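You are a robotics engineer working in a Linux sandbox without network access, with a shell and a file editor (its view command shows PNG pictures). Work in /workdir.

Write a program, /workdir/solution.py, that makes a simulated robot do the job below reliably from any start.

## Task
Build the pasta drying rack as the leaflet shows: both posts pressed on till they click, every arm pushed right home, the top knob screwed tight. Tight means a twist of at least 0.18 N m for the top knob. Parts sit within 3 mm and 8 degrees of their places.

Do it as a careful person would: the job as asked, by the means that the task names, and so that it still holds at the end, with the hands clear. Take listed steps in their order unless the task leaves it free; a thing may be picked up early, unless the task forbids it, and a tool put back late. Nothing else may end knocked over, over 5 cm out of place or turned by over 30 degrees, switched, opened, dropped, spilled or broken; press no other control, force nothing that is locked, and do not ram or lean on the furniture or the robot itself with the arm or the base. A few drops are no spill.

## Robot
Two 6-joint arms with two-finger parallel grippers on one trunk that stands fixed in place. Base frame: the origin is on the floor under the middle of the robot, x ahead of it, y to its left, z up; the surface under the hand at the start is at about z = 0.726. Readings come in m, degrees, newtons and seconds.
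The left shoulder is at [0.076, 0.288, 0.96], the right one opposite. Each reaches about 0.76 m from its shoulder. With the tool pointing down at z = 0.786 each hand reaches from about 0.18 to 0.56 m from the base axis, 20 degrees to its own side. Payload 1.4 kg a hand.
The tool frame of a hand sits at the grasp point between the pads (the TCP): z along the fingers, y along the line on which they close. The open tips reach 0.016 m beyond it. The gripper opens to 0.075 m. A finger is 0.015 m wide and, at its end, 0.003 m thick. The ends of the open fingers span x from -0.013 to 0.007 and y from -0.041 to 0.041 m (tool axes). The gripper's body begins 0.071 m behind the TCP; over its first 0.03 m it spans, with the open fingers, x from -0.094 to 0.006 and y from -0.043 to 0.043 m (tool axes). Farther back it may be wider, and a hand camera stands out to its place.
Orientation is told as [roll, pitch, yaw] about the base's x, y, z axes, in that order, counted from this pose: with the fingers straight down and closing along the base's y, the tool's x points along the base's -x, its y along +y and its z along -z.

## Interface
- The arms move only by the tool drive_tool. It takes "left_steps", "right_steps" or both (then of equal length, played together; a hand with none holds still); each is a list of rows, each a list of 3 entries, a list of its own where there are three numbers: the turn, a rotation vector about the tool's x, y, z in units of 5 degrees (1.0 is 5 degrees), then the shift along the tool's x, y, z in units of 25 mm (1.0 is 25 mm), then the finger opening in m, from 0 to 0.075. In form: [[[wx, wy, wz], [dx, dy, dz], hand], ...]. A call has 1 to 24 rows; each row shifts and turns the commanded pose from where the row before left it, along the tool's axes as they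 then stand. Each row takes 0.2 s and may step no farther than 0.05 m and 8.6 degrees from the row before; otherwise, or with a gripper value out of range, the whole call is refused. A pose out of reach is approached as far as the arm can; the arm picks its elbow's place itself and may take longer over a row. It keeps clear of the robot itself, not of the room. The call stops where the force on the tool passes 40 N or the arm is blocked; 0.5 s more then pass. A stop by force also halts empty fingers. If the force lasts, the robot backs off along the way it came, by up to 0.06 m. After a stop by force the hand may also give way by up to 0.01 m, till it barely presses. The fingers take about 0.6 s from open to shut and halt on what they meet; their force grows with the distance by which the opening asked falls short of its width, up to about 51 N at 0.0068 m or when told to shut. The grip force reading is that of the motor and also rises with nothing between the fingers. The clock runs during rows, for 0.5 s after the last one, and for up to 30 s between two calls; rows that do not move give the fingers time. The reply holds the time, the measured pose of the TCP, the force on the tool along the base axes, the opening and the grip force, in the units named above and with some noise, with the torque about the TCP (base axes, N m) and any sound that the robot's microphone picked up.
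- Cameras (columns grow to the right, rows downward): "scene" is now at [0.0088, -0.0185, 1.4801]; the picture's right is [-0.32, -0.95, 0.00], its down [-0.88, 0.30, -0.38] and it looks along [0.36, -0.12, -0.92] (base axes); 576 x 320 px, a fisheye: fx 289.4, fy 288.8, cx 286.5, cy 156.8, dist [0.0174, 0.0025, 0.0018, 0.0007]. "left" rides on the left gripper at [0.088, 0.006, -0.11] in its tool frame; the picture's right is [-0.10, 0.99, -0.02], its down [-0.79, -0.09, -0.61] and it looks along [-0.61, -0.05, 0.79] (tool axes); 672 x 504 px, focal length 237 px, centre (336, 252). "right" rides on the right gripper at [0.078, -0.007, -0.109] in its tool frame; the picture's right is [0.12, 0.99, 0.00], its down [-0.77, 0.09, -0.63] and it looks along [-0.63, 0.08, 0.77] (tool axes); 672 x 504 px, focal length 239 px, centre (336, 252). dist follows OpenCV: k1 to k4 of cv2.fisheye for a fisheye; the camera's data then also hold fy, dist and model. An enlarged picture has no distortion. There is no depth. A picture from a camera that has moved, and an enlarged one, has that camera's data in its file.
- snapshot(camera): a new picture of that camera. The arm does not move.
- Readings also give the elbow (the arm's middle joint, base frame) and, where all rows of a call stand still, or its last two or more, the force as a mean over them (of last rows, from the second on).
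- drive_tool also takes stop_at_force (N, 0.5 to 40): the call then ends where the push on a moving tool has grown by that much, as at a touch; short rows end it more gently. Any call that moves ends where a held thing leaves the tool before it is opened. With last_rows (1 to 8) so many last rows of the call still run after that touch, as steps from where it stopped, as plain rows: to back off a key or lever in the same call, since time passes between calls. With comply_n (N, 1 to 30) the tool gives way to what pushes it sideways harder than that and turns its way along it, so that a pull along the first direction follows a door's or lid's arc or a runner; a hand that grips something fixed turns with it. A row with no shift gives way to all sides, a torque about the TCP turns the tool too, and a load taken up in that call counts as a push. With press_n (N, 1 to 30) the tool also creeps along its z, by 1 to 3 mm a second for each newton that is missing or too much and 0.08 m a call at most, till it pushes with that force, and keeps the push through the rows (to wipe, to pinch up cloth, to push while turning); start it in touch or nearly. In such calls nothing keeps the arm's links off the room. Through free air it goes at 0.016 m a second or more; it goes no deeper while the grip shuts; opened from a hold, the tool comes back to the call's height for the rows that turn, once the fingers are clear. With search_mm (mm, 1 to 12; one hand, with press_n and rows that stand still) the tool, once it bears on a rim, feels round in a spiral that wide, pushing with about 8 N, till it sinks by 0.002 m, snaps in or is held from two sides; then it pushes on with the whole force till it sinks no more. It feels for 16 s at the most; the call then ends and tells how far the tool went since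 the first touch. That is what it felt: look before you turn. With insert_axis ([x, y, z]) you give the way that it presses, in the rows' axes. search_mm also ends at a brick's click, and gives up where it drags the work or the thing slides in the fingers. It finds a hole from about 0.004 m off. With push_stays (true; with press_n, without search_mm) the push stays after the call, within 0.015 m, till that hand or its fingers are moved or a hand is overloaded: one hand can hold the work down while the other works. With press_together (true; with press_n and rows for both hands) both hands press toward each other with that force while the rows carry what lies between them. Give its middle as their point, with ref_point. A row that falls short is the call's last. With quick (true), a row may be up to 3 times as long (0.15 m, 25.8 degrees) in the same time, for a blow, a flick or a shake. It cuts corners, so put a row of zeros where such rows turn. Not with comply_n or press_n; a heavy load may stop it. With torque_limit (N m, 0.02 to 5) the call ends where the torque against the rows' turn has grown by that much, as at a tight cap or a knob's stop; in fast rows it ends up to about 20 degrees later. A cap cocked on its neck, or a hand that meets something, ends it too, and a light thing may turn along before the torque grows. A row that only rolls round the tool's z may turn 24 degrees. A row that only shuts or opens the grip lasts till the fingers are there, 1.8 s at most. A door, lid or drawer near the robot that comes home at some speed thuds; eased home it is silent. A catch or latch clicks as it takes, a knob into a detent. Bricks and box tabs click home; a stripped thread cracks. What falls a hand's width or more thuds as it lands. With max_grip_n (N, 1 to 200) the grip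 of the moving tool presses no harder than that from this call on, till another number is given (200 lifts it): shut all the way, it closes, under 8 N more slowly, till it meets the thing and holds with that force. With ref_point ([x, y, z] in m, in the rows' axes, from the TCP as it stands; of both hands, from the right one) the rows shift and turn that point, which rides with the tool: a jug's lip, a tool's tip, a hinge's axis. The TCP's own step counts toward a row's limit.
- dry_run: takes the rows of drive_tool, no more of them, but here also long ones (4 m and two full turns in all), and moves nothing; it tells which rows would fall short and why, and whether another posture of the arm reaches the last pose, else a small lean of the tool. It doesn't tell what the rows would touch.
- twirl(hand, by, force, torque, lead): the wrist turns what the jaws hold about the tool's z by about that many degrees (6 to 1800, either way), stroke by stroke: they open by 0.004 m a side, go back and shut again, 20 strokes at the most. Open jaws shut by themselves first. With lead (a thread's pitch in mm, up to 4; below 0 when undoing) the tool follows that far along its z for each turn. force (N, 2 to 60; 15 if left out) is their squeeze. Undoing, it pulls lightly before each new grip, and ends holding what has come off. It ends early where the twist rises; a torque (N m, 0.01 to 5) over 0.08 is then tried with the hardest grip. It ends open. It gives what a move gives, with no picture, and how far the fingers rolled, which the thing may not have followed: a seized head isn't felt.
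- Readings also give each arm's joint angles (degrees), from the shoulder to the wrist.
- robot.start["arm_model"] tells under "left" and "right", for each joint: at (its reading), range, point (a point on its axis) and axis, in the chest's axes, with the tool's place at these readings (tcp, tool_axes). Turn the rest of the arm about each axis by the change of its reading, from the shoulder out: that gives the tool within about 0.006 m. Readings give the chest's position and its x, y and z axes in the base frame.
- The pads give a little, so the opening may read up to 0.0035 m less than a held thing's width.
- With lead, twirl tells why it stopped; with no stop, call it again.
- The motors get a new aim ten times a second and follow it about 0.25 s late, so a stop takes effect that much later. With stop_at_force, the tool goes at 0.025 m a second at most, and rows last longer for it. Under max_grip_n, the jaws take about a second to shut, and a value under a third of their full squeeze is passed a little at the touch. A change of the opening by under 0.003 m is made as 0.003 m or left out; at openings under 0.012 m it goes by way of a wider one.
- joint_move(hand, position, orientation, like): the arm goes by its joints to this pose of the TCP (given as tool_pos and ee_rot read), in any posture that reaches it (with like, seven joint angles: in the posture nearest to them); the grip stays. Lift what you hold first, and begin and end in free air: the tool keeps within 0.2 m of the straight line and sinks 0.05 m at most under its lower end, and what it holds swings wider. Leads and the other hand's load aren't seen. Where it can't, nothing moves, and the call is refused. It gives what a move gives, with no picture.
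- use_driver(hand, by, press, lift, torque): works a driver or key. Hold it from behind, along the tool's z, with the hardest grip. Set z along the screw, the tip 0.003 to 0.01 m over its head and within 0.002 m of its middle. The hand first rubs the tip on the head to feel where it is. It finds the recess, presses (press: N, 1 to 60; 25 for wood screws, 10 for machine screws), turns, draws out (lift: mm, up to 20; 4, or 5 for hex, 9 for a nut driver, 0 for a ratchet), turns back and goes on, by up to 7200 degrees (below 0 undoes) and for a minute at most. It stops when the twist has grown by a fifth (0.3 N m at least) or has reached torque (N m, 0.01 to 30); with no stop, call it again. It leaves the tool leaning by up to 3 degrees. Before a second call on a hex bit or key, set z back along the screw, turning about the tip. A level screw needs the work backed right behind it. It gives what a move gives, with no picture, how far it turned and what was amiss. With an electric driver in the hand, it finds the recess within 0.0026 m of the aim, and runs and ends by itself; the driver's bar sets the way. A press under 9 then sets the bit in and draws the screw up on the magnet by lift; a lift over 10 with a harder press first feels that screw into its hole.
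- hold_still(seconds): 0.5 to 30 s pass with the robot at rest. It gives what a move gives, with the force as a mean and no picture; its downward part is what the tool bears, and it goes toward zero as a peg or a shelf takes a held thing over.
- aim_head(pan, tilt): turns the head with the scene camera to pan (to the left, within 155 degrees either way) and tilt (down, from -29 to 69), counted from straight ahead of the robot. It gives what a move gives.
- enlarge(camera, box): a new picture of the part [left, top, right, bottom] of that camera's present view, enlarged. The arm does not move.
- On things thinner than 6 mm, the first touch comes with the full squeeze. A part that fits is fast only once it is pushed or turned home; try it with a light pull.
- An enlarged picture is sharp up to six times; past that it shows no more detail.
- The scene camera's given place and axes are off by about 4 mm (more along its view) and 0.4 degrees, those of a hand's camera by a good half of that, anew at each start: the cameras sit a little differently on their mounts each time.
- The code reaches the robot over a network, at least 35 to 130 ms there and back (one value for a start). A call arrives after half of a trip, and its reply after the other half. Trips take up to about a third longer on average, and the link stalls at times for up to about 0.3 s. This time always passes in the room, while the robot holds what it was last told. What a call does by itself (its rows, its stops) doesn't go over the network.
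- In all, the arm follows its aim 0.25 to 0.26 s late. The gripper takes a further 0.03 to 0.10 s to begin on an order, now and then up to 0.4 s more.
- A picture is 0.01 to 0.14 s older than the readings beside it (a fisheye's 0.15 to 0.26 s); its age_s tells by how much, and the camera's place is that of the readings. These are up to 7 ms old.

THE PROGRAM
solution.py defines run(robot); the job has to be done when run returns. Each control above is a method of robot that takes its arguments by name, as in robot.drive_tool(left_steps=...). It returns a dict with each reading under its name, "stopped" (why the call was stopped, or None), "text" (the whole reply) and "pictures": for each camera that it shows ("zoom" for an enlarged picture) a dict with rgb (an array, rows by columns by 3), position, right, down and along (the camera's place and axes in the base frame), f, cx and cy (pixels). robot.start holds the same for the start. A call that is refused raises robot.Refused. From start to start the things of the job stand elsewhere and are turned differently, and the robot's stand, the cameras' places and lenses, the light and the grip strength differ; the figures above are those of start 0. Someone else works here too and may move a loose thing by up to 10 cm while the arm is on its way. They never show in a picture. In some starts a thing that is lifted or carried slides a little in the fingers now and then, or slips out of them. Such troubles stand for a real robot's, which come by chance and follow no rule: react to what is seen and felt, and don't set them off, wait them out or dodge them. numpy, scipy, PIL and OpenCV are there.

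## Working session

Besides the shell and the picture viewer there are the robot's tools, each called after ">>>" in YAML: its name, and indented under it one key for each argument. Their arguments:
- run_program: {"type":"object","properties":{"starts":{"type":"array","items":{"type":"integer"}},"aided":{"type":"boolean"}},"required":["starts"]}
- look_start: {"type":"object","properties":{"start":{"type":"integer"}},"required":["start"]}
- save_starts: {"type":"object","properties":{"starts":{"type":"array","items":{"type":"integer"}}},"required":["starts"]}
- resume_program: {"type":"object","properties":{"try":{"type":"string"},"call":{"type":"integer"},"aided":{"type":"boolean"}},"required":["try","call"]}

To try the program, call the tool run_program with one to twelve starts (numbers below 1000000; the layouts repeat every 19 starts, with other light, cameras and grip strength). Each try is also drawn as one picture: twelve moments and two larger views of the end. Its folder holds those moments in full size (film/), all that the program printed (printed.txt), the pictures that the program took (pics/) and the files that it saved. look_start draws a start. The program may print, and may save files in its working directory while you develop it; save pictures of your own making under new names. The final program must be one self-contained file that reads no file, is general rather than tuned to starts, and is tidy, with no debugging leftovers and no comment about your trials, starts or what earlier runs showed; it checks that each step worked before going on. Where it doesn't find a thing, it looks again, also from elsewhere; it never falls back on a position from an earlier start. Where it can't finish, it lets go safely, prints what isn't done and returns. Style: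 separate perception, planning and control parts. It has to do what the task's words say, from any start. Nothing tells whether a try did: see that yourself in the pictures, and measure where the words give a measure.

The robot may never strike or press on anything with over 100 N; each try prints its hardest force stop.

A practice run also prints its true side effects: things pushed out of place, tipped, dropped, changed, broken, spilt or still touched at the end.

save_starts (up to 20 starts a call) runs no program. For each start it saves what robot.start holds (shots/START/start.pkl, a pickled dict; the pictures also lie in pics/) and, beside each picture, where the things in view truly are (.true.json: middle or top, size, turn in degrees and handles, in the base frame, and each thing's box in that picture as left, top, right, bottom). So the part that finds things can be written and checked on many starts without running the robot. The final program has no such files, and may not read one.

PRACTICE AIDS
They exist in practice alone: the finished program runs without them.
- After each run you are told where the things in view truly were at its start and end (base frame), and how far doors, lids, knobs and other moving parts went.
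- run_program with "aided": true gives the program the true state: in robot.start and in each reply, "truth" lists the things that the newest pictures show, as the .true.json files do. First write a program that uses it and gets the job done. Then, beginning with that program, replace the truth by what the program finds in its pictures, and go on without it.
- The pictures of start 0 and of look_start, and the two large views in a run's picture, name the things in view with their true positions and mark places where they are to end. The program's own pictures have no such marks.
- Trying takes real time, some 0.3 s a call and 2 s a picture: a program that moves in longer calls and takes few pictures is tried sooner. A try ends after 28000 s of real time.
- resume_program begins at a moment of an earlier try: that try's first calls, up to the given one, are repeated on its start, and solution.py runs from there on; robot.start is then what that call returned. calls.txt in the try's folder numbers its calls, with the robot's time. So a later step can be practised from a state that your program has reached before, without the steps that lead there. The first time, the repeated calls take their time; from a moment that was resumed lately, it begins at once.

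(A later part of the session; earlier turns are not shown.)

```bash
cd /workdir && cat src/c_parts.py src/c_world.py
```

```text
def box(x, y, z):
    return np.array(list(itertools.product(x, y, z)), float) * MM


def prism(axis, centre, radius, span):
    """The corners of an eight-sided stand-in for a cylinder along a coordinate axis; lengths in mm."""
    spokes = turn(axis, (np.arange(8) + 0.5) * np.pi / 4)[:, :3, (axis + 1) % 3] * radius * 1.08
    return np.vstack([spokes + centre + np.eye(3)[axis] * end for end in span]) * MM


def beads(start, end, radius):
    """A row of overlapping balls, each as x, y, z and radius."""
    count = 1 + int(np.ceil(norm(np.subtract(end, start)) / (1.2 * radius)))
    return np.c_[np.linspace(start, end, count), np.full(count, radius)]


def wreath(reach, z, radius, count):
    return np.c_[turn(2, (np.arange(count) + 0.5) * 2 * np.pi / count)[:, :3, 0] * reach + z * Z, np.full(count, radius)]


def place_balls(T, balls):
    return np.c_[place(T, balls[:, :3]), balls[:, 3]]


class Kit:
    """The rack's parts. Each stands on its origin with z up; sizes are in mm of a kit of scale 1."""

    COUNT = {"foot": 1, "long post": 1, "hub": 2, "arm": 12, "short post": 1, "knob": 1}
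    HEIGHT = {"foot": 31.9, "long post": 180, "hub": 24.3, "arm": 140.6, "short post": 72.8, "knob": 27.7}
    HEX, HUB_FLAT, HOLE_HEIGHT, HOLE_SLOPE, HOLE_DEPTH = 7.5, 26.25, 14.2, 4 * DEG, 15.2
    # For a part on another: how high it sits, how it is turned, and how far it goes from the first touch.
    SEATS = {("long post", "foot"): (17.2, 0, 14.7), ("hub", "long post"): (142.5, 0, 37.5),
             ("short post", "long post"): (167.3, 0, 12.7), ("hub", "short post"): (37.3, 30, 23.6),
             ("knob", "short post"): (61.6, 0, 11.2)}
    MASS = {"foot": 0.19, "long post": 0.05, "hub": 0.035, "arm": 0.009, "short post": 0.015, "knob": 0.01}
    BOARD, BOARD_THICK = (149.3, 385.7), 9

    def __init__(self, scale):
        self.resize(scale)

    def resize(self, scale):
        self.mm = scale * MM
        self.shapes = {kind: Shape(pale=kind not in ("foot", "hub")) for kind in self.COUNT}
        foot, post, hub, arm, stub, knob = self.shapes.values()
        six, flat = self.HEX, self.HUB_FLAT

        self._turned(foot, [(0.4, 75, 0), (11.1, 75, 0.3), (16, 67.85, 1)])
        self._turned(foot, [(16, 22.2, 0), (31.3, 20.6, 0.5), (31.9, 19.9, 0.5)], None, (False, True))
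        foot.add_mark(shift(31.9 * self.mm * Z), six * self.mm, 0, 2.0)
        foot.balls = np.r_[wreath(66, 8.5, 9, 30), wreath(50, 8.5, 9, 18), wreath(32, 8.5, 9, 12), wreath(12, 22, 10, 8)]

        self._turned(post, [(0, six - 1.1, 0.5), (1.1, six, 0.5), (14.7, six, 0)], 0, (True, False))
        self._turned(post, [(14.7, 12, 0.5), (15.7, 13, 0.5), (141.3, 13, 0.5), (142.3, 12, 0.5)])
        self._turned(post, [(142.3, six, 0), (178.9, six, 0.5), (180, six - 1.1, 0.5)], 0, (False, True))
        post.balls = np.r_[beads(8 * Z, 8 * Z, 8.5), beads(25 * Z, 132 * Z, 13), beads(150 * Z, 172 * Z, 8.5)]

        self._turned(hub, [(0, flat - 0.8, 0.5), (0.8, flat, 0.5), (23.5, flat, 0.5), (24.3, flat - 0.8, 0.5)], 0)
        for radius, phase in ((17.5, None), (20.75, None), (six, 0)):
            hub.add_mark(shift(24.3 * self.mm * Z), radius * self.mm, phase)
        hub.add_mark(turn(0, np.pi), six * self.mm, 0)
        for k in range(6):
            hub.add_mark(self.mouth(k) @ turn(1, self.HOLE_SLOPE), 6 * self.mm)
        hub.balls = np.r_[wreath(18, 12, 12.5, 6), beads(12 * Z, 12 * Z, 12.5)]

        self._turned(arm, [(0, 4.7, 0.3), (0.8, 5.5, 0.3), (139.8, 5.5, 0.3), (140.6, 4.7, 0.3)])
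        arm.balls = beads(4 * Z, 136.6 * Z, 5.8)

        self._turned(stub, [(0, 12.2, 0.3), (0.8, 13, 0.3), (36.5, 13, 0.3), (37.3, 12.2, 0.3)])
        self._turned(stub, [(37.3, six, 0), (59.8, six, 0.5), (60.9, six - 1.1, 0.5)], np.pi / 6, (False, True))
        self._turned(stub, [(60.9, 3.4, 0), (72, 3.4, 0), (72.8, 2.7, 0)], None, (False, True))
        stub.add_mark(turn(0, np.pi), six * self.mm, 0)
        stub.balls = np.r_[beads(11 * Z, 26 * Z, 13), beads(44 * Z, 53 * Z, 8.5), beads(64 * Z, 68 * Z, 4)]

        self._turned(knob, [(0, 11.7, 0), (0.5, 12.15, 0), (5, 12.15, 0), (11, 14.9, 0), (20.9, 14.9, 0), (25.2, 11.05, 0), (27.7, 7.3, 0)])
        knob.balls = beads(15 * Z, 15 * Z, 15)

        board = self.shapes["board"] = Shape()
        (a, b), gaps = self.BOARD, (-1, 1)
        board.add_piece(box((-a, a), (-b, b), (-self.BOARD_THICK, 0)) * scale)
        for i in gaps:
            board.add_line(*(np.array([i * a, j * (b - 15), 0]) * self.mm for j in gaps), Z, Z, 1.0, 8 * MM)
            board.add_line(*(np.array([j * (a - 15), i * b, 0]) * self.mm for j in gaps), Z, Z, 1.0, 4 * MM)
        rails = [beads((x, i * 142, 7), (x, i * 352, 7), 7.5) for x in (23, -71) for i in gaps]
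        board.balls = np.vstack(rails + [(x, i * 49, 6, 7) for x in (76, 106) for i in gaps])
        for shape in self.shapes.values():
            shape.balls = shape.balls * self.mm

    def _turned(self, shape, profile, phase=None, ends=(True, True)):
        shape.add_turned([(z * self.mm, r * self.mm, weight) for z, r, weight in profile], phase, ends)

    def seats(self, kind, under):
        """The poses that a part may have when it is home on the part under it."""
        if kind == "arm":
            return [self.mouth(k) @ shift(-self.HOLE_DEPTH * self.mm * Z) for k in range(6)]
        height, phase, _ = self.SEATS[kind, under]
        return [shift(height * self.mm * Z) @ turn(2, (phase + 60 * k) * DEG) for k in range(6)]

    def entry(self, kind, under):
        """How far a part goes along its axis from its first touch until it is home."""
        return self.mm * (self.HOLE_DEPTH if kind == "arm" else self.SEATS[kind, under][2])

    def mouth(self, k):
        """The mouth of a hub's k-th hole, with z pointing out along the hole."""
        at = np.array([self.HUB_FLAT, 0, self.HOLE_HEIGHT]) * self.mm
        return turn(2, k * np.pi / 3) @ shift(at) @ turn(1, np.pi / 2 - self.HOLE_SLOPE)


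class Part(Node):
    """A part of the kit. Its parent is None while it lies loose, else the hand or the part that carries it."""

    def __init__(self, kind, kit, T):
        self.kind, self.kit, self.local, self.parent = kind, kit, T, None
        self.seat, self.home, self.clicked = None, False, False

    @property
    def shape(self):
        return self.kit.shapes[self.kind]

    @property
    def middle(self):
        return place(self.world, self.shape.centre)

    @property
    def corners(self):
        return place(self.world, self.shape.corners)

    @property
    def balls(self):
        return place_balls(self.world, self.shape.balls)

    @property
    def offset(self):
        """How far it is from its seat on the part under it."""
        return gap(inv(self.seat) @ self.local)

    @property
    def astray(self):
        """How far its middle is off the axis of its seat."""
        return norm(place(inv(self.seat) @ self.local, self.shape.centre)[:2])

    def twins(self):
        """The poses that it can't be told from: an arm may go in with either end."""
        if self.kind != "arm" or self.parent is not None:
            return [self.world]
        ends = place(self.world, np.outer((0, Kit.HEIGHT["arm"] * self.kit.mm), Z))
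        return [frame(b - a, -Z, a) for a, b in (ends, ends[::-1])]

    @contextlib.contextmanager
    def imagined(self, T):
        """Lets it have another pose for a while."""
        before, self.world = self.local, T
        yield
        self.local = before

    def level_spread(self, across, up, tilt, yaw):
        """The covariance of its pose, told along and round the room's axes."""
        return spread((across, across, up), (tilt, tilt, yaw), inv(self.world) @ shift(self.middle))


class Leaflet(Node):
    """The card that stands behind the board, as a slab that leans back from its lower edge."""

    WIDTH, HEIGHT, LEAN = 0.4, 0.3, 20 * DEG

    def __init__(self, T):
        super().__init__(T, None, Shape())
        up = self.HEIGHT * np.array([np.sin(self.LEAN), 0, np.cos(self.LEAN)])
        feet = [np.array([0.02, y, 0]) for y in np.linspace(-self.WIDTH / 2, self.WIDTH / 2, 17)]
        self.shape.balls = np.vstack([beads(foot, foot + up, 0.022) for foot in feet])

    def covers(self, point):
        x, y = place(inv(self.world), point)[:2]
        return x > 0.01 and abs(y) < self.WIDTH / 2 + 0.3 * x


def camera_pose(data):
    rotation = Rotation.from_matrix(np.c_[data["right"], data["down"], data["along"]])
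    return pose(rotation.as_matrix(), data["position"])


def solid(pieces, rods, slack):
    """A piece of the robot: convex pieces, and rods (two ends and a radius, in mm) that stand in for them."""
    shape = Shape(slack=slack * MM)
    for corners in pieces:
        shape.add_piece(corners)
    shape.balls = np.vstack([beads(*rod) for rod in rods]) * MM
    return shape


def finger_shape(side):
    sections = [box(x, (side * 1.4, side * thick), [z]) for z, x, thick in
                ((16, (-6, 7), 3), (-15, (-28, 9), 8), (-38, (-45, 10), 17), (-71, (-94, 13), 28))]
    sections[-1] = np.r_[sections[-1], box((-93, 12), (side * 1.4, side * 28), [-57])]
    rods = [((0, side * 3, 10), (3, side * 6, -20), 6), ((-10, side * 3, 0), (-30, side * 5, -30), 6),
            ((0, side * 10, -35), (-35, side * 10, -45), 11), ((0, side * 14, -62), (-80, side * 14, -64), 14)]
    return solid([np.r_[a, b] for a, b in zip(sections, sections[1:])], rods, 1.5)


class Hand:
    """What is known of one arm: its joints and their errors, its camera, its shape and what it holds."""

    OPEN = 0.075

    def __init__(self, name, start):
        self.name, self.side = name, 1 if name == "left" else -1
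        self.kinematics = Kinematics(name, start["chest position"])
        self.zero, self.flex = np.zeros(6), np.zeros(6)
        self.stiction = np.tile([1.6, 1.2, 1.0, 1.15, 1.1, 1.2], (2, 1))
        self.opening, self.aim = self.OPEN, None
        self.held = self.origin = self.mate = None
        palm = solid([box((-94, 13), (-45, 45), (-92, -60)), box((-90, -60), (-20, 20), (-115, -90)),
                      prism(2, (-44, 0, 0), 30, (-200, -90)), box((-20, 80), (-6, 6), (-133, -121))],
                     [((-5, y, -78), (-76, y, -78), 19) for y in (-27, 0, 27)] + [((-44, 0, -100), (-44, 0, -170), 34)], 4)
        self.wrist = Node(np.eye(4))
        self.tool = Node(np.eye(4), self.wrist, palm)
        self.mount = inv(read_pose(start, name)) @ camera_pose(start["pictures"][name])
        housing = solid([box((-15, 15), (-15, 15), (-36, -2))], [((0, 0, -18), (0, 0, -18), 22)], 1)
        self.camera = Node(self.mount, self.tool, housing)
        self.fingers = [Node(np.eye(4), self.tool, finger_shape(side)) for side in (1, -1)]
        self.limbs = [Node(np.eye(4), None, shape) for shape in (
            solid([prism(2, (0, 0, 0), 45, (0, 305))], [((0, 0, 40), (0, 0, 264), 48)], 8),
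            solid([box((-40, 275), (-38, 38), (25, 92))], [((0, 0, 40), (245, 0, 60), 42)], 8),
            solid([prism(2, (74, 0, 0), 33, (-45, 80)), box((0, 74), (-38, 38), (-30, 60))], [((74, 0, -15), (74, 0, 50), 36)], 8))]
        self.update(start)

    def update(self, reply):
        self.reading = read_pose(reply, self.name)
        rounded, grain = np.delete(reply[self.name + "_joint angles"], 2) * DEG, units(0.1, 0.1)
        slopes = np.r_[self.kinematics.jacobian(rounded) / grain[:, None], np.eye(6) / grain[3]]
        misses = np.r_[difference(self.reading, self.kinematics.forward(rounded)) / grain, np.zeros(6)]
        self.joints = rounded + np.linalg.lstsq(slopes, misses, rcond=None)[0]
        self.width = reply[self.name + "_width"]
        self.force = np.array(reply.get(self.name + "_mean force", reply[self.name + "_force"]))
        self.torque = np.array(reply[self.name + "_ft_torque"])
        frames = self.links(self.joints)
        self.wrist.local = frames[-1]
        for limb, T in zip(self.limbs, frames[1:]):
            limb.local = T
        for finger, side in zip(self.fingers, (1, -1)):
            finger.local = shift(side * self.width / 2 * Y)

    def links(self, joints):
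        return self.kinematics.links(joints + self.zero - self.flex)

    def pose_at(self, joints):
        """Where the tool truly is at these joint readings."""
        return self.links(joints)[-1] @ self.tool.local

    def solve(self, T):
        """The joint readings at which the tool truly has this pose."""
        return self.kinematics.inverse(T @ inv(self.tool.local)) - self.zero + self.flex

    def ease(self, T):
        return self.kinematics.margin(self.solve(T))

    def carry(self, part):
        part.attach(self.tool)
        self.held, self.origin = part, part.world

    @property
    def point(self):
        """The frame that matters in a move, in the tool's frame: that of the held part, if any."""
        return self.held.local if self.held else np.eye(4)

    @property
    def bodies(self):
        return [self.tool, self.camera, *self.fingers, *self.limbs]


class World:
    """Everything that is known about the robot and the work."""

    def __init__(self, start):
        self.hands = [Hand(name, start) for name in HANDS]
        self.head = Node(camera_pose(start["pictures"]["scene"]))
        self.scene = Node(np.eye(4), self.head)
        self.plate = Node(shift(start["chest position"]), None, solid(
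            [box((-100, 157), (-410, 410), (-90, -70))], [((145, -400, -80), (145, 400, -80), 14)], 6))
        self.kit = Kit(1.0)
        self.board = Part("board", self.kit, shift(0.73 * Z))
        self.leaflet = None
        self.parts = []

    @property
    def top(self):
        return self.board.local[2, 3]

    @property
    def table(self):
        return self.top - Kit.BOARD_THICK * self.kit.mm

    def ground(self, points):
        """The height of the board or of the table under these points."""
        inside = np.abs(place(inv(self.board.world), points)[..., :2]) < np.array(Kit.BOARD) * self.kit.mm
        return self.table + (self.top - self.table) * inside.all(-1)

    def notched(self, point, way):
        """Whether a drying arm with this middle and heading would lie in the notches of the rails."""
        x, y = place(inv(self.board.world), point)[:2] / self.kit.mm
        return 137 < abs(y) < 357 and abs(x + 24) < 47 and abs(wrap(way - heading(self.board.world[:3, 0]), np.pi)) < 8 * DEG

    def bed(self, a, b, radius):
        """The heights of the two ends of a rod that lies from a to b on whatever is there."""
        points, steps, rises = np.linspace(a, b, 29), np.linspace(-1, 1, 29), np.linspace(-35, 35, 141) * MM
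        balls = np.vstack([part.balls for part in self.parts + [self.board] if part.parent is None])
        overlap = np.square(balls[:, 3] + radius) - np.square(norm(points[:, None, :2] - balls[:, :2]))
        floor = np.maximum(self.ground(points) + radius, np.where(overlap > 0, balls[:, 2] + np.sqrt(overlap.clip(0)), 0).max(1))
        middles = (floor - np.outer(rises, steps)).max(1)
        return middles.min() + rises[middles.argmin()] * steps[[0, -1]]

    def plausible(self, point):
        """Whether a loose part may be seen at this point of the table."""
        near = np.abs(place(inv(self.board.world), point)[:2]) < np.array(Kit.BOARD) * self.kit.mm + 0.25
        back = inv(self.plate.world)
        hidden = self.plate.shape.hides(place(back, self.scene.world[:3, 3]), place(back, [point]), 0)[0]
        return near.all() and not hidden and not (self.leaflet and self.leaflet.covers(point))

    def bodies(self):
        return self.parts + [self.plate] + [body for hand in self.hands for body in hand.bodies]

    def loose(self, kind):
        return self.on(None, kind)

    def on(self, under, kind):
        return [part for part in self.parts if part.kind == kind and part.parent is under]

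    def arm_in(self, hub, hole):
        """The arm in a hub's hole, or None."""
        way = self.kit.mouth(hole)[:3, 2]
        return next((arm for arm in self.on(hub, "arm") if arm.seat[:3, 2] @ way > 0.9), None)

    @property
    def foot(self):
        return next((part for part in self.parts if part.kind == "foot"), None)

    @property
    def rack(self):
        return self.carried(self.foot)

    def carried(self, node):
        """The parts that move with this node."""
        return [part for part in self.parts if node in part.chain()]

    def other(self, hand):
        return self.hands[hand is self.hands[0]]
```

```bash
cd /workdir && cat dev/lg; cat dev/mk; cat dev/t.py; cat dev/harness.py; for r in 100 102; do echo == $r; grep -E "pair|tighten|Trouble|face" runs/044_start$r/dev.txt | cut -c1-260; done
```

```text
#!/bin/sh
# dev/lg RUN [extra grep -v pattern]
grep -v " tap ${2:+\\|$2}" /workdir/runs/$1*/dev.txt | sed 's/np.float64//g;s/array//g;s/  */ /g;s/\[ /[/g' | cut -c1-${W:-190}
#!/bin/sh
cd /workdir; cat src/[a-z]_*.py dev/base.py dev/harness.py dev/steps.py ${1:-dev/t.py} > solution.py; python -m py_compile solution.py
def run(robot):
    job=DEV['job']=Job(Proxy(robot));_p=Job.prepare
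    Job.prepare=lambda s:(_p(s),save(s,'cal'))
    job.work();job.leave();save(job,'end');say('undone:',job.undone())

class _P(pickle.Pickler):
    def persistent_id(s,o):
        if isinstance(o,Proxy): return 'robot'
        if isinstance(o,type) and globals().get(o.__name__) is o: return o.__name__
class _U(pickle.Unpickler):
    def persistent_load(s,p): return DEV.get('robot') if p=='robot' else globals()[p]
DEV={'n':0,'img':0};T0=time.time()
STD=('tool_pos','ee_rot','force','ft_torque','width','joint angles','elbow','chest','head pan','time_s','text','pictures','joints allow','truth','times; it has','stops so far','taken')
def log(*a):
    with open('dev.txt','a') as f: print('#%d'%DEV['n'],*a,file=f)
def say(*a): print('#%d'%DEV['n'],*a);log(*a)
class Proxy:
    def __init__(s,r): s._r=r;s.start=r.start;s.Refused=r.Refused;DEV['robot']=s
    def __getattr__(s,name):
        def f(**k):
            DEV['n']+=1;r=getattr(s._r,name)(**k)
            x={a:b for a,b in r.items() if b is not None and not any(t in a for t in STD)}
            if name=='drive_tool' and DEV.get('job'):
                with open('jl.txt','a') as f:
                    for h in DEV['job'].world.hands:
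                        if h.name+'_steps' in k: print(DEV['n'],h.side,int(h.held is not None),*h.kinematics.inverse(h.aim),*h.kinematics.inverse(read_pose(r,h.name)),*r.get(h.name+'_mean force',r[h.name+'_force']),*r[h.name+'_ft_torque'],*np.delete(r[h.name+'_joint angles'],2),*r['chest position'],*np.ravel(r['chest axes']),file=f)
            if x: (say if DEV.get('loud') else log)(name,str(x)[:500])
            return r
        return f
def save(job,tag):
    with open(f'ck_{tag}.pkl','wb') as f: _P(f).dump((DEV['n'],job))
    log('checkpoint',tag,'t=%.0f'%(time.time()-T0),'cpu=%.0f'%time.process_time())
def load(path):
    import glob
    with open(glob.glob('/workdir/runs/'+path.replace('/','*/ck_')+'.pkl')[0],'rb') as f: DEV['n'],job=_U(f).load()
    DEV['job']=job;upgrade(job)
    for h in job.world.hands:
        if not hasattr(h,'stiction'): h.stiction=np.tile([1.6, 1.2, 1.0, 1.15, 1.1, 1.2], (2, 1))
        if DEV.get('mock'): DEV['robot']._r.state(h)
    return job
def show(fit,tag=''):
    for i,p in enumerate(fit.pictures): cv2.imwrite('f%04d_%03d_%s%d.jpg'%(DEV['n'],DEV['img'],tag,i),draw(fit,p),[1,92])
    if DEV.get('keep',1):
        for p in fit.pictures: p._levels={}
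        with open('k%04d_%03d_%s.pkl'%(DEV['n'],DEV['img'],tag),'wb') as f: _P(f).dump((fit,DEV['job'].world))
    DEV['img']+=1
def mm(T): return (gap(T)/units(1,1)).round(1)
== 100
#164 face 4.996091805805979 [ 1.939 -2.805 -0.   ]
#251 pair True [-1.3 -1.4  0.9  0.5  0.5 -0.6] [ 0.4  0.4 -1.4  1.4 -0.3  0.1] 2.2 1.3
#251 checkpoint pair5 t=462 cpu=37
#251 face -54.086162816793525 [-0.445 -4.416 -0.   ]
#268 face -0.5794006726759756 [ 2.26   1.262 -0.   ]
#365 pair True [-1.4 -1.5  0.   0.1  0.6 -0.4] [-1.4  1.3 -1.4  2.6  0.3  0.4] 1.8 2.1
#365 checkpoint pair7 t=742 cpu=43
#365 face -61.56177988643232 [-1.98   1.899 -0.   ]
#480 pair True [-2.6  1.6  0.3  1.8  0.   1.4] [ 0.4 -0.7  0.5  1.1 -0.   0.5] 2.6 2.1
#480 checkpoint pair9 t=1025 cpu=51
#480 face -61.37716944565782 [ 0.412  3.064 -0.   ]
#480 Trouble: a part of the rack can't be reached
#496 face -61.456457745676644 [ 0.6    3.075 -0.   ]
#496 Trouble: a part of the rack can't be reached
#502 face -61.46177376918749 [ 0.539  3.045 -0.   ]
#502 Trouble: a part of the rack can't be reached
#508 face -61.463869717744906 [ 0.486  3.029 -0.   ]
#508 Trouble: a part of the rack can't be reached
#514 face -61.46466975553019 [ 0.433  3.018 -0.   ]
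#514 Trouble: a part of the rack can't be reached
#520 face -61.46491456398319 [ 0.396  3.004 -0.   ]
#520 Trouble: a part of the rack can't be reached
#526 face -61.46383862217289 [ 0.358  2.992 -0.   ]
#526 Trouble: a part of the rack can't be reached
== 102
#63 Trouble: the fingers missed the foot
#207 face -4.795178603573987 [ 3.132 -1.784 -0.   ]
#217 Trouble: the fingers missed the arm
#233 face -5.402766982253568 [ 3.014 -1.883 -0.   ]
#243 Trouble: the fingers missed the arm
#259 face -4.986826094616886 [ 2.97  -1.794 -0.   ]
#269 Trouble: the fingers missed the arm
#285 face -5.75345973719582 [ 2.938 -1.857 -0.   ]
#371 pair True [-4.8 -0.5 -4.1 -0.1  0.2 -1.6] [ 0.3  0.4  8.  -0.2 -2.2  0. ] 4.6 2.6
#371 checkpoint pair5 t=717 cpu=61
#371 face -4.603494147160645 [ 8.025  8.002 -0.   ]
#398 pair True [-4.1 -0.3  0.7 -0.4  1.2 -0.7] [-0.5  0.3  1.3  1.   0.2 -0.6] 2.6 1.0
#398 checkpoint pair5 t=805 cpu=63
#398 face -4.9279700397437916 [ 4.93   9.233 -0.   ]
#425 pair True [-0.8 -0.   0.5 -0.1 -0.1 -0.6] [-0.1  0.9  1.2  0.7  0.3 -0.5] 0.9 0.3
#425 checkpoint pair5 t=895 cpu=64
#425 face 55.23325415790107 [ 3.364  9.843 -0.   ]
#442 face 1.1944022968924937 [ 1.11  -0.851 -0.   ]
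#455 Trouble: the fingers missed the arm
#471 face 0.9912129280481454 [ 0.855 -1.254 -0.   ]
#553 pair True [-1.6  0.2  0.6 -0.1  0.5 -0.5] [-0.1  0.5  0.7 -0.1  0.1 -0.3] 1.0 0.6
#553 checkpoint pair7 t=1225 cpu=74
#553 face 63.126216916788614 [ 1.63   3.497 -0.   ]
#572 face 1.3224795721851714 [ 0.865 -2.426 -0.   ]
#581 Trouble: the fingers missed the arm
#597 face 1.081504620285236 [ 0.936 -3.091 -0.   ]
#668 pair True [-1.6 -0.7  0.9  0.2  0.7 -0.4] [ 0.7  0.9  0.7  0.9 -0.2 -0.4] 1.2 0.4
#668 checkpoint pair9 t=1547 cpu=86
#677 Trouble: a hand was stopped on its line: stopped in row 8 (left hand): the held thing left the tool; the commanded pose is now the measured one
#721 Trouble: the short post has slipped
#752 Trouble: the short post has slipped
#786 Trouble: the short post has slipped
#897 face -25.506164981477664 [ 1.768 -1.308 -0.   ]
#912 face -1.509616642069429 [-0.521  1.464 -0.   ]
#984 pair True [-0.5  0.1  0.   0.1  0.2 -0.3] [-0.3  0.2 -0.3  0.5  0.3 -0.3] 0.2 0.4
#984 checkpoint pair13 t=2286 cpu=178
#984 face 56.8446042779009 [-0.425  2.462 -0.   ]
#1002 face 0.8150282424663383 [ 0.752 -0.504 -0.   ]
#1073 pair True [-0.3  0.4  0.2  0.5  0.1 -0.2] [ 0.5  0.3 -0.   0.8 -0.2 -0.6] 0.2 0.8
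#1073 checkpoint pair15 t=2567 cpu=188
#1073 face 61.42011891930046 [ 1.189  1.061 -0.   ]
#1090 face 0.4877675525123923 [ 1.341 -1.606 -0.   ]
#1161 pair True [-0.9 -0.1  0.2  0.3  0.  -0.6] [ 0.8  0.6 -0.2  0.3 -0.1 -0.4] 1.0 0.7
#1161 checkpoint pair17 t=2834 cpu=197
#1437 tighten 18 0.12 [0.   0.   0.32 0.35 0.21]
```

```bash
cd /workdir && dev/lg 044_start100 'lean\|creep' | awk -F'[# ]' '$2>=160 && $2<=500' | cut -c1-200
```

```text
#162 rack 0.94(283)/0.96(122) [366.5 108.5 739.2] lon-0.1 hub0.4(0.95)
#164 checkpoint hub3 t=263 cpu=33
#164 face 4.996091805805979 [1.939 -2.805 -0. ]
#164 hold arm left 1.7 93.6 tilt 250 29 [0.368 0.268 0.738]
#166 hold arm right 0.5 96.0 tilt 230 29 [0.432 -0.022 0.738]
#169 locate arm 0.99(131) 0.93(737) 0.99 [-0.9 0.3 -1.1 0.2 -0.2 -0. ]
#170 locate arm 0.97(132) 0.96(511) 0.97 [0.8 -2.5 0. 0. 0. 0. ]
#175 take arm (([-0.1, 0.6, -0.1, 0.1, 0. , -0.1]), 0.0099) (([0.5, -1.5, -0.2, -0.1, 0.6, 0.1]), 0.0101)
#177 in hand arm 0.94 [-0.2 -0.6 1.2 0.1 -0.4 -0.4]
#178 in hand arm 0.94 [-0.5 1. 0.4 -0.2 0.5 0.6]
#182 in hand arm 0.95 [-0.3 -0.2 0.5 -0.1 -0.1 -0. ]
#185 in hand arm 0.94 [0.5 -0.1 0.9 -0.1 -0.3 0. ]
#187 look 1.00(8)/0.94(579) 1.00(28)/0.92(37) [0.1 -0.9 41.4 -0.9 -0. -0.6] doubt 0.54 [366.3 108.1 739.2]
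#191 look 1.00(6)/0.95(579) 1.00(31)/0.93(35) [-0.9 1.1 18.1 -0.2 0.1 -0.2] doubt 0.33 [366. 107.9 739.3]
#197 look 0.71(10)/0.95(579) 1.00(31)/0.94(29) [-0.9 0.2 15.7 -1.1 0.4 0.1] doubt 0.33 [366.2 108.1 739.3]
#200 look 1.00(9)/0.95(579) 1.00(31)/0.87(33) [1.9 -1. 17.8 -0.8 -0.5 -0.4] doubt 0.33 [365.9 107.9 739.4]
#205 look 0.85(10)/0.94(579) 1.00(31)/0.93(35) [-0.7 0.4 18. 0. 0.6 -0.1] doubt 0.33 [365.9 107.8 739.5]
#211 look 1.00(11)/0.95(579) 1.00(25)/1.00(14) [2.6 -0.5 9.9 -1.6 -0.9 0.2] doubt 1.79 [366. 107.9 739.6]
#213 look 0.93(122)/0.96(591) 1.00(44)/0.95(57) [5.3 -1.8 39. -2.3 -0.5 -0.2] doubt 0.25 [365.8 107.9 739.6]
#219 look 0.91(92)/0.96(591) 0.98(55)/0.94(55) [-0. 1.8 20.3 -0.4 1.2 0.2] doubt 0.24 [365.8 108. 739.6]
#223 look 0.93(96)/0.95(591) 1.00(51)/0.97(53) [0.5 -0.3 16.9 -0. 0.6 0.1] doubt 0.23 [365.8 108. 739.7]
#231 look 0.90(93)/0.95(589) 0.98(47)/1.00(34) [1.1 0.1 10.3 0. -0.2 -0.2] doubt 1.17 [365.9 108.1 739.7]
#251 rack 0.90(714)/0.93(552)/0.92(691) [368.1 110.1 739.6] lon0.2 arm-1.4(0.98) arm0.9(0.76) hub0.5
#251 pair True [-1.3 -1.4 0.9 0.5 0.5 -0.6] [0.4 0.4 -1.4 1.4 -0.3 0.1] 2.2 1.3
#251 checkpoint pair5 t=462 cpu=37
#251 face -54.086162816793525 [-0.445 -4.416 -0. ]
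#253 hold hub left 0.9 16.9 tilt 140 70 [0.369 0.111 0.894]
#257 rack 0.83(739)/0.93(626) [368.2 110.1 739.6] lon0.2 arm-1.2 arm0.9 hub0.4
#260 take hub (([0.4, 0.4, -0.3, 0.1, 0. , -0.2]), 0.0521)
#266 rack 0.87(723)/0.92(710) [365.2 104.4 739.6] lon0.2 arm-1.1 arm0.9 hub0.1
#268 face -0.5794006726759756 [2.26 1.262 -0. ]
#268 hold arm left 2.0 93.6 tilt 250 29 [0.359 0.306 0.737]
#270 hold arm right 0.6 96.0 tilt 230 29 [0.441 -0.06 0.737]
#273 locate arm 0.99(131) 0.93(676) 0.99 [-1.1 -0.9 -0.8 0.1 -0. 0.1]
#274 locate arm 0.97(132) 0.97(428) 0.97 [-0.4 -1.6 0.1 0.1 -0.3 0.2]
#277 take arm (([-0.6, 0.2, -0.1, 0.2, -0.1, -0.2]), 0.0099) (([0.1, -1. , 0.7, -0.3, 0.3, 0.2]), 0.0101)
#279 in hand arm 0.95 [0.1 -0.4 1.4 -0.1 -0.4 -0.1]
#280 in hand arm 0.93 [-1.2 0.5 -0.3 -0.2 0.6 0.3]
#284 in hand arm 0.96 [-0.3 -0. 0.5 0. -0.1 -0. ]
#287 in hand arm 0.96 [-0.2 -0.1 0.5 -0.1 -0. 0. ]
#289 look 0.99(10)/0.93(714) 1.00(29)/0.91(31) [-0.2 -2.5 40.9 -0.6 -0.3 -0.4] doubt 0.50 [365.1 104.3 739.6]
#295 look 0.94(11)/0.94(674) 1.00(31)/0.85(29) [-0.3 1.2 17.5 0.5 -0.1 -1.1] doubt 0.36 [365.1 104.2 739.6]
#301 look 0.85(15)/0.94(669) 1.00(31)/0.85(29) [-1.2 0.1 17.2 -0.5 -0. -0.3] doubt 0.36 [365.1 104.2 739.7]
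#305 look 0.91(11)/0.94(668) 1.00(31)/0.83(29) [1.8 -0.2 16.8 0.1 -0.4 -0.6] doubt 0.32 [365.1 104.2 739.7]
#310 look 0.90(14)/0.94(669) 1.00(31)/0.84(31) [-1.3 0.3 17.3 0.1 0.8 0.3] doubt 0.30 [364.8 104. 739.8]
#317 look 0.75(15)/0.94(649) 1.00(25)/1.00(8) [0.3 0.4 10.1 -0.3 -0.1 -0.7] doubt 1.83 [366.6 102. 739.9]
#319 look 0.92(135)/0.94(732) 1.00(47)/0.95(63) [3.8 -3.1 36.5 -0.8 -0.2 -0.1] doubt 0.23 [366.3 102. 739.9]
#324 look 0.91(102)/0.95(719) 0.98(55)/0.93(58) [0.1 1. 19.4 0.6 -1.2 -0.1] doubt 0.23 [366.5 102.2 739.9]
#332 look 0.92(107)/0.94(720) 0.98(55)/0.94(59) [-0.1 0.1 17.3 -0.1 -0.3 0. ] doubt 0.22 [366.6 102.2 739.9]
#339 look 0.94(107)/0.95(719) 0.98(47)/1.00(42) [0.7 -0.5 12.2 0. -0.4 0. ] doubt 1.16 [366.5 102.1 739.9]
#343 look 0.92(106)/0.95(714) 0.98(49)/1.00(42) [0.7 -0.3 11.6 0.1 -0.3 -0.2] doubt 1.16 [366.4 102.2 740. ]
#365 rack 0.89(809)/0.89(956)/0.90(857) [369.9 104.1 739.9] lon0.6 arm-1.4(0.87) arm0.4 arm0.6 arm0.0(0.76) hub0.2
#365 pair True [-1.4 -1.5 0. 0.1 0.6 -0.4] [-1.4 1.3 -1.4 2.6 0.3 0.4] 1.8 2.1
#365 checkpoint pair7 t=742 cpu=43
#365 face -61.56177988643232 [-1.98 1.899 -0. ]
#365 hold arm left 2.2 92.3 tilt 260 29 [0.351 0.344 0.738]
#367 hold arm right 8.7 69.6 tilt 100 29 [0.449 -0.098 0.737]
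#370 locate arm 0.99(131) 0.99(385) 0.99 [-0.7 -2.9 -0.5 -0.1 -0.2 0.6]
#371 locate arm 0.97(78) 0.94(494) 0.97 [-0.9 -0.4 -0.3 0.2 -0.2 -0.4]
#375 take arm (([0.7, -0.6, -0.4, -0. , -0.1, 0.1]), 0.0101) (([0.4, 0.3, 0.5, 1.2, 0.2, -0.5]), 0.0099)
#377 in hand arm 0.94 [-0.9 0.9 1. 0.3 0.1 0.2]
#378 in hand arm 0.96 [-1.1 -1.3 -0.8 -0.9 0.1 0.2]
#381 in hand arm 0.96 [-0.4 -0.1 0.2 -0.1 0. -0. ]
#384 in hand arm 0.88 [0.4 0.1 0.1 0.2 -0.5 -0. ]
#386 look 0.00(0)/0.91(650) 1.00(14)/0.97(47) [-2. -1.8 38.5 -0.2 0.2 -0.2] doubt 2.47 [369.9 104.2 740. ]
#392 look 1.00(6)/0.91(517) 1.00(20)/0.93(47) [1. 1.1 19.2 0.2 0.4 0.2] doubt 1.42 [369.8 104.1 740. ]
#398 look 1.00(3)/0.91(515) 1.00(21)/0.94(47) [0.7 0.3 17.2 -0.1 0.8 -0.2] doubt 1.74 [369.8 104.1 740. ]
#405 look 1.00(17)/0.92(501) 1.00(21)/0.96(47) [0.2 0.5 10.5 -0.8 -0.1 -0.2] doubt 1.62 [370. 104.2 740. ]
#407 look 0.90(514)/0.95(317) 0.98(57)/0.95(69) [-5.5 1.9 44.6 0.2 -2.6 1.2] doubt 0.44 [369.6 104. 740. ]
#415 look 0.89(742)/0.96(341) 0.92(59)/0.92(40) [0.1 1.7 16.7 -0.5 1.6 1.6] doubt 0.55 [369.8 104.2 740. ]
#421 look 0.90(739)/0.96(343) 0.93(58)/0.90(44) [0.2 0.3 17.2 0.1 2.4 0.9] doubt 0.54 [369.8 104.2 740. ]
#428 look 0.90(746)/0.95(342) 0.93(59)/0.93(44) [0.1 -0.2 17.5 -0.2 2.6 1. ] doubt 0.53 [369.7 104.1 740. ]
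#432 look 0.91(743)/0.96(343) 0.92(59)/0.93(44) [0. -0.1 17.4 -0.1 2.9 0.9] doubt 0.53 [369.6 104.1 740. ]
#440 look 0.94(768)/0.95(315) 0.97(47)/0.93(40) [-1. -0.4 14.6 0.6 0.3 0.4] doubt 0.57 [369.7 103.6 740. ]
#446 look 0.93(778)/0.95(315) 0.97(48)/0.91(41) [-0.6 -0.8 14.6 -1. -0.2 0.7] doubt 0.55 [369.5 103.6 740. ]
#450 look 0.93(729)/0.95(320) 0.91(60)/0.89(43) [0.7 -1. 18.3 -0.3 0.2 -0.8] doubt 0.61 [369.5 103.6 740. ]
#453 look 0.94(730)/0.95(320) 0.89(60)/0.88(42) [-0.4 0.2 17.2 -0.4 0.7 -0.5] doubt 0.61 [369.5 103.7 740. ]
#460 look 0.93(781)/0.95(323) 0.98(40)/0.85(37) [1.1 -0.3 9.4 -0.3 0. -0.3] doubt 0.80 [369.6 103.4 740. ]
#466 drive_tool {'stopped': 'stopped in row 9 (left hand): the arm was blocked (arm near the other arm); the commanded pose is now the measured one', 'stopped in row 9 (left hand)': 'the arm
#470 drive_tool {'stopped': 'stopped in row 10 (left hand): the arm was blocked (arm near the other arm); the commanded pose is now the measured one', 'stopped in row 10 (left hand)': 'the a
#480 rack 0.88(833)/0.93(1053)/0.93(936) [367.6 103.2 740. ] lon1.0 arm-0.7 arm0.3 arm-0.1 arm0.5(0.99) arm0.3(0.78) arm0.4 hub0.4
#480 pair True [-2.6 1.6 0.3 1.8 0. 1.4] [0.4 -0.7 0.5 1.1 -0. 0.5] 2.6 2.1
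#480 checkpoint pair9 t=1025 cpu=51
#480 face -61.37716944565782 [0.412 3.064 -0. ]
#480 Trouble: a part of the rack can't be reached
#480 checkpoint trouble480 t=1025 cpu=51
#496 find turn [0.42 0.41 0.41 0.39 0.47 0.52 0.95 0.96 0.96 0.55 0.48 0.4 0.42 0.42 0.42]
#496 recovered {}
#496 face -61.456457745676644 [0.6 3.075 -0. ]
#496 Trouble: a part of the rack can't be reached
#496 checkpoint trouble496 t=1049 cpu=60
```

```bash
cd /workdir && dev/lg 044_start102 'lean\|creep\|checkpoint' | awk -F'[# ]' '$2>=0 && $2<=430' | cut -c1-170
```

```text
#54 calibrated [6, 6] 24.0 scale 1.0497 [-0.6 0.5 0.1 0.1 0.2 -1.5] [0.5 -0. 0. -0.4 1. -0.3] {}
#54 hold foot left 0.6 38.1 tilt 170 62 [0.292 -0.077 0.746]
#57 locate foot 0.92(242) 0.91(584) 0.92 [1.2 1.9 0.3 -0.2 1. -0.2]
#63 take foot (([-0.2, 1. , -0.7, -0.1, 0.1, 0.2]), 0.039)
#63 Trouble: the fingers missed the foot
#74 recovered {}
#74 hold foot right 0.7 38.2 tilt 180 62 [0.292 -0.079 0.746]
#77 locate foot 0.91(248) 0.91(347) 0.91 [1.2 -2.8 1.1 0.5 0.4 0.2]
#80 take foot (([-0.2, -0.2, -0.1, -0.3, -0.3, 0.4]), 0.0447)
#82 in hand foot 0.84 [0.2 -0.8 -0.5 -0.2 0.1 -0.3]
#85 in hand foot 0.85 [0.2 -0.3 -0. 0.2 -0.2 0.1]
#92 locate foot 0.96(248) 0.91(508) 0.96 [-1.4 -2.2 2.2 0.4 -0.8 -0.2]
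#92 hold long post right 5.1 78.7 tilt 90 45 [0.429 -0.049 0.743]
#95 locate long post 0.91(237) 0.92(524) 0.91 [1.1 -0.3 1.3 -0.2 0.1 -0.4]
#100 take long post (([-0.3, -0.5, 0.5, 0.3, 0.2, -0.1]), 0.0262)
#102 in hand long post 0.95 [-0.3 0.4 0.6 -0.2 0.1 -0.2]
#105 in hand long post 0.95 [-0.1 -0.1 0. 0.1 -0. 0.2]
#112 locate long post 0.94(237) 0.92(599) 0.94 [-2. 2.9 -0.3 0.5 -0.4 -0. ]
#112 hold long post right 3.3 82.7 tilt 120 45 [0.541 -0.353 0.735]
#115 locate long post 0.97(177) 0.96(446) 0.97 [-0.5 1.6 -2.1 0.9 0.2 0.4]
#118 take long post (([-0.8, 0.3, -0.2, -0.3, -0.2, -0.1]), 0.0265)
#120 in hand long post 0.72 [1.4 1.2 -0.4 0.2 -0.1 1. ]
#124 in hand long post 0.73 [0.4 1. 0.6 0.2 -0.1 0. ]
#126 look 0.99(77)/0.93(234) 0.94(109)/0.90(196) [0. 4.7 38.6 0.5 0.5 -4.3] doubt 0.19 [312.2 -37.3 746.2]
#133 look 0.85(185)/0.91(219) 0.93(122)/0.86(203) [2.2 1. 16.5 0.6 -0.9 -1. ] doubt 0.15 [312.4 -37.2 746.2]
#137 look 0.86(177)/0.89(220) 0.94(122)/0.83(209) [0.5 -0.2 17.5 0.5 0.2 0.6] doubt 0.16 [312.1 -37.4 746.2]
#145 look 0.84(174)/0.85(210) 0.94(78)/0.90(181) [0.1 -0.4 1.7 -0.8 -0.1 -4.1] doubt 0.15 [310.4 -39.4 746.2]
#151 drive_tool {'heard': 'snap'}
#157 rack 0.93(60)/0.83(438) [310.7 -38.3 746.2] lon-0.1(0.82)
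#159 hold hub left 0.2 17.9 tilt 144 73 [0.486 0.234 0.748]
#162 locate hub 0.93(232) 0.86(312) 0.93 [-5.1 -1. -4.9 -0.8 -0.2 -0.3]
#166 take hub (([-0.1, -0.4, -1.1, -0.2, -0.2, 0.1]), 0.0545)
#168 in hand hub 0.91 [-0.8 2.4 -0.1 -0.1 -0.2 -0. ]
#171 in hand hub 0.90 [-0. 0. 0. 0. 0. 0.]
#173 look 0.91(187)/0.93(331) 0.90(231)/0.00(0) [-2.1 4.1 62.3 0.4 -0.7 -0.9] doubt 0.73 [310.6 -38.2 746.2]
#181 look 0.93(137)/0.96(314) 0.91(231)/0.00(0) [-0.2 -1.3 42. 0.9 -0.7 -0.1] doubt 0.73 [310.3 -38.3 746.1]
#185 look 0.94(136)/0.95(314) 0.92(231)/0.00(0) [0.2 -0.5 41.3 1.6 -0.7 0.2] doubt 0.72 [310.3 -38.3 746.1]
#192 look 0.92(116)/0.95(303) 0.90(230)/0.00(0) [-0.1 -0.7 32.4 0. 0. 1.6] doubt 0.74 [310.4 -37.9 746. ]
#205 rack 0.95(302)/0.92(309) [309.4 -35.8 745.9] lon-0.3 hub0.5(0.95)
#207 face -4.795178603573987 [3.132 -1.784 -0. ]
#207 hold arm left 4.1 84.0 tilt 270 30 [0.311 0.277 0.744]
#209 hold arm right 2.3 88.0 tilt 120 30 [0.306 -0.206 0.744]
#212 locate arm 0.97(127) 0.90(622) 0.97 [-2.2 -1.2 -2.2 0.3 0.4 -0.8]
#213 locate arm 0.98(121) 0.95(483) 0.98 [-1. -0.4 -1.6 -0. -0.7 0.2]
#217 take arm (([-0.1, 0.6, 0.4, 0.2, -0.3, -0.2]), 0.0105) (([-1.2, -1. , 0.5, -0.4, -0.1, 0.1]), 0.017)
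#217 Trouble: the fingers missed the arm
#233 find turn [0.7 0.72 0.76 0.8 0.85 0.9 0.91 0.92 0.92 0.91 0.9 0.77 0.7 0.69 0.68]
#233 recovered {}
#233 face -5.402766982253568 [3.014 -1.883 -0. ]
#233 hold arm left 4.1 84.0 tilt 270 30 [0.31 0.194 0.744]
#235 hold arm right 2.2 88.0 tilt 120 30 [0.306 -0.206 0.744]
#238 locate arm 0.97(127) 0.94(596) 0.97 [-2.3 -0.3 -1.7 -0. 0.2 -0.4]
#239 locate arm 0.98(118) 0.95(494) 0.98 [-1.2 0.3 -0.9 0.5 -0. 0.5]
#243 take arm (([-0.2, 0.8, -0.5, 0.3, -0.1, -0.2]), 0.0105) (([-0.1, 0. , 0.4, -0.1, 0.2, 0.2]), 0.017)
#243 Trouble: the fingers missed the arm
#259 find turn [0.7 0.72 0.76 0.83 0.87 0.91 0.92 0.92 0.91 0.9 0.9 0.73 0.7 0.68 0.68]
#259 recovered {}
#259 face -4.986826094616886 [2.97 -1.794 -0. ]
#259 hold arm left 4.1 84.0 tilt 270 30 [0.31 0.193 0.744]
#261 hold arm right 2.3 88.0 tilt 120 30 [0.306 -0.206 0.744]
#264 locate arm 0.97(127) 0.98(599) 0.97 [-2.9 -0.2 -1.7 0. 0.3 -0.5]
#265 locate arm 0.98(120) 0.94(484) 0.98 [-0.7 -0.5 -1.4 0. -0.5 0.2]
#269 take arm (([1.5, 0.7, 0.5, -0.1, 0.4, -0.2]), 0.0105) (([-1. , -1.2, -0.4, 0.3, -0.4, -0.1]), 0.017)
#269 Trouble: the fingers missed the arm
#285 find turn [0.7 0.72 0.75 0.83 0.85 0.9 0.91 0.91 0.92 0.91 0.9 0.74 0.7 0.69 0.68]
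#285 recovered {}
#285 face -5.75345973719582 [2.938 -1.857 -0. ]
#285 hold arm left 4.1 84.0 tilt 270 30 [0.31 0.193 0.744]
#287 hold arm right 2.2 88.0 tilt 120 30 [0.306 -0.206 0.744]
#290 locate arm 0.97(127) 0.98(600) 0.97 [-3.2 -0.3 -1.8 -0. 0.3 -0.5]
#291 locate arm 0.98(118) 0.96(472) 0.98 [-2.9 -0.2 -0.5 0.3 -0.3 0.5]
#295 take arm (([-0.8, 0.9, 0.2, 0. , -0.3, 0. ]), 0.0105) (([0.8, -0.5, -0.1, -0. , 0.1, 0.2]), 0.0105)
#297 in hand arm 0.95 [-0.1 -0.1 0.6 0.2 -0.5 -0.2]
#298 in hand arm 0.97 [-1.1 -0.2 0.9 0.2 0.3 -0.2]
#301 in hand arm 0.91 [-1.5 -0.4 0.1 -0.1 0.4 -0.1]
#304 in hand arm 0.99 [0.1 0.1 -0. 0.1 -0.5 -0. ]
#306 look 0.00(0)/0.89(576) 0.97(11)/0.00(0) [-1.2 1. 41.9 -0.2 0.1 -0. ] doubt 2.74 [309.4 -36. 745.8]
#310 look 1.00(28)/0.90(560) 1.00(11)/0.00(0) [0.9 0.8 20. -0.4 0.8 0.4] doubt 2.52 [309.2 -36.1 745.8]
#316 look 1.00(37)/0.91(550) 0.99(11)/0.00(0) [-0.2 -0.4 18.3 0.2 0.4 -1. ] doubt 2.52 [309. -36.2 745.9]
#324 look 1.00(40)/0.92(518) 0.98(12)/0.00(0) [0.7 -1.2 12.6 0.2 0.1 0.3] doubt 2.52 [308.8 -37. 745.8]
#326 look 0.92(295)/0.91(521) 1.00(50)/0.95(68) [2.9 1.9 39.7 0.5 -2.1 -0.2] doubt 0.64 [308.6 -37. 745.8]
#330 look 0.92(387)/0.91(520) 0.93(63)/0.95(68) [0.7 -1.1 18.7 -0.2 -0.6 -0.2] doubt 0.40 [308.8 -37. 745.8]
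#334 look 0.93(392)/0.92(521) 0.96(63)/0.96(69) [0.7 0. 17.8 0.3 -0.7 -0.5] doubt 0.35 [308.5 -37. 745.8]
#341 look 0.95(446)/0.92(518) 0.96(46)/1.00(50) [0.9 0.6 10. 0.1 -0.1 -0.3] doubt 0.71 [308.8 -36.7 745.8]
#362 drive_tool {'stopped': 'stopped in row 12 (left hand): the arm was blocked (arm near the other arm); the commanded pose is now the measured one', 'stopped in row 12 
#363 drive_tool {'left hand out of reach, approached as far as the arm can': 'row 2 (row 2: the arm would meet the other arm; short by 0.021 m and 5.0 degrees)'}
#364 drive_tool {'left hand out of reach, approached as far as the arm can': 'row 1 (row 1: the arm would meet the other arm; short by 0.017 m and 4.0 degrees)'}
#365 drive_tool {'left hand out of reach, approached as far as the arm can': 'row 1 (row 1: the arm would meet the other arm; short by 0.018 m and 4.0 degrees)'}
#371 rack 0.95(690)/0.92(495)/0.89(511) [304.6 -45.5 745.7] lon-0.0 arm-4.1(0.87) arm8.0(0.99) hub0.8
#371 pair True [-4.8 -0.5 -4.1 -0.1 0.2 -1.6] [0.3 0.4 8. -0.2 -2.2 0. ] 4.6 2.6
#371 face -4.603494147160645 [8.025 8.002 -0. ]
#371 hold arm left 3.5 124.0 tilt 145 30 [0.304 0.035 0.921]
#374 hold arm right 1.1 123.5 tilt 135 30 [0.304 -0.139 0.918]
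#379 rack 0.94(702)/0.92(534)/0.88(785) [304.5 -45.5 745.6] lon0.0 arm0.6(0.85) arm1.8(0.85) hub0.7
#382 take arm (([-1.1, -0.1, 0.1, -0.1, -0.2, -0.2]), 0.0105) (([0.3, 0.6, -0.5, -0.5, 0.2, -0. ]), 0.0105)
#398 rack 0.93(678)/0.92(612)/0.89(777) [307.6 -46.9 745.6] lon0.1 arm0.7(0.88) arm1.3(0.93) hub0.6
#398 pair True [-4.1 -0.3 0.7 -0.4 1.2 -0.7] [-0.5 0.3 1.3 1. 0.2 -0.6] 2.6 1.0
#398 face -4.9279700397437916 [4.93 9.233 -0. ]
#398 hold arm left 2.9 124.0 tilt 145 30 [0.306 0.039 0.919]
#400 hold arm right 0.8 123.5 tilt 135 30 [0.306 -0.133 0.917]
#405 rack 0.94(691)/0.92(550)/0.90(795) [307.8 -46.7 745.5] lon0.1 arm0.6(0.88) arm1.0 hub0.6
#409 take arm (([-0.9, 0.2, 0.1, -0.3, 0.5, -0.1]), 0.0105) (([0.1, -0.1, 0.3, 0. , 0.3, 0.1]), 0.0105)
#425 rack 0.92(677)/0.93(536)/0.92(775) [309. -47.5 745.5] lon0.2 arm0.5(0.97) arm1.2 hub0.6
#425 pair True [-0.8 -0. 0.5 -0.1 -0.1 -0.6] [-0.1 0.9 1.2 0.7 0.3 -0.5] 0.9 0.3
#425 face 55.23325415790107 [3.364 9.843 -0. ]
#427 hold hub left 0.2 17.8 tilt 140 73 [0.308 -0.047 0.91 ]
```

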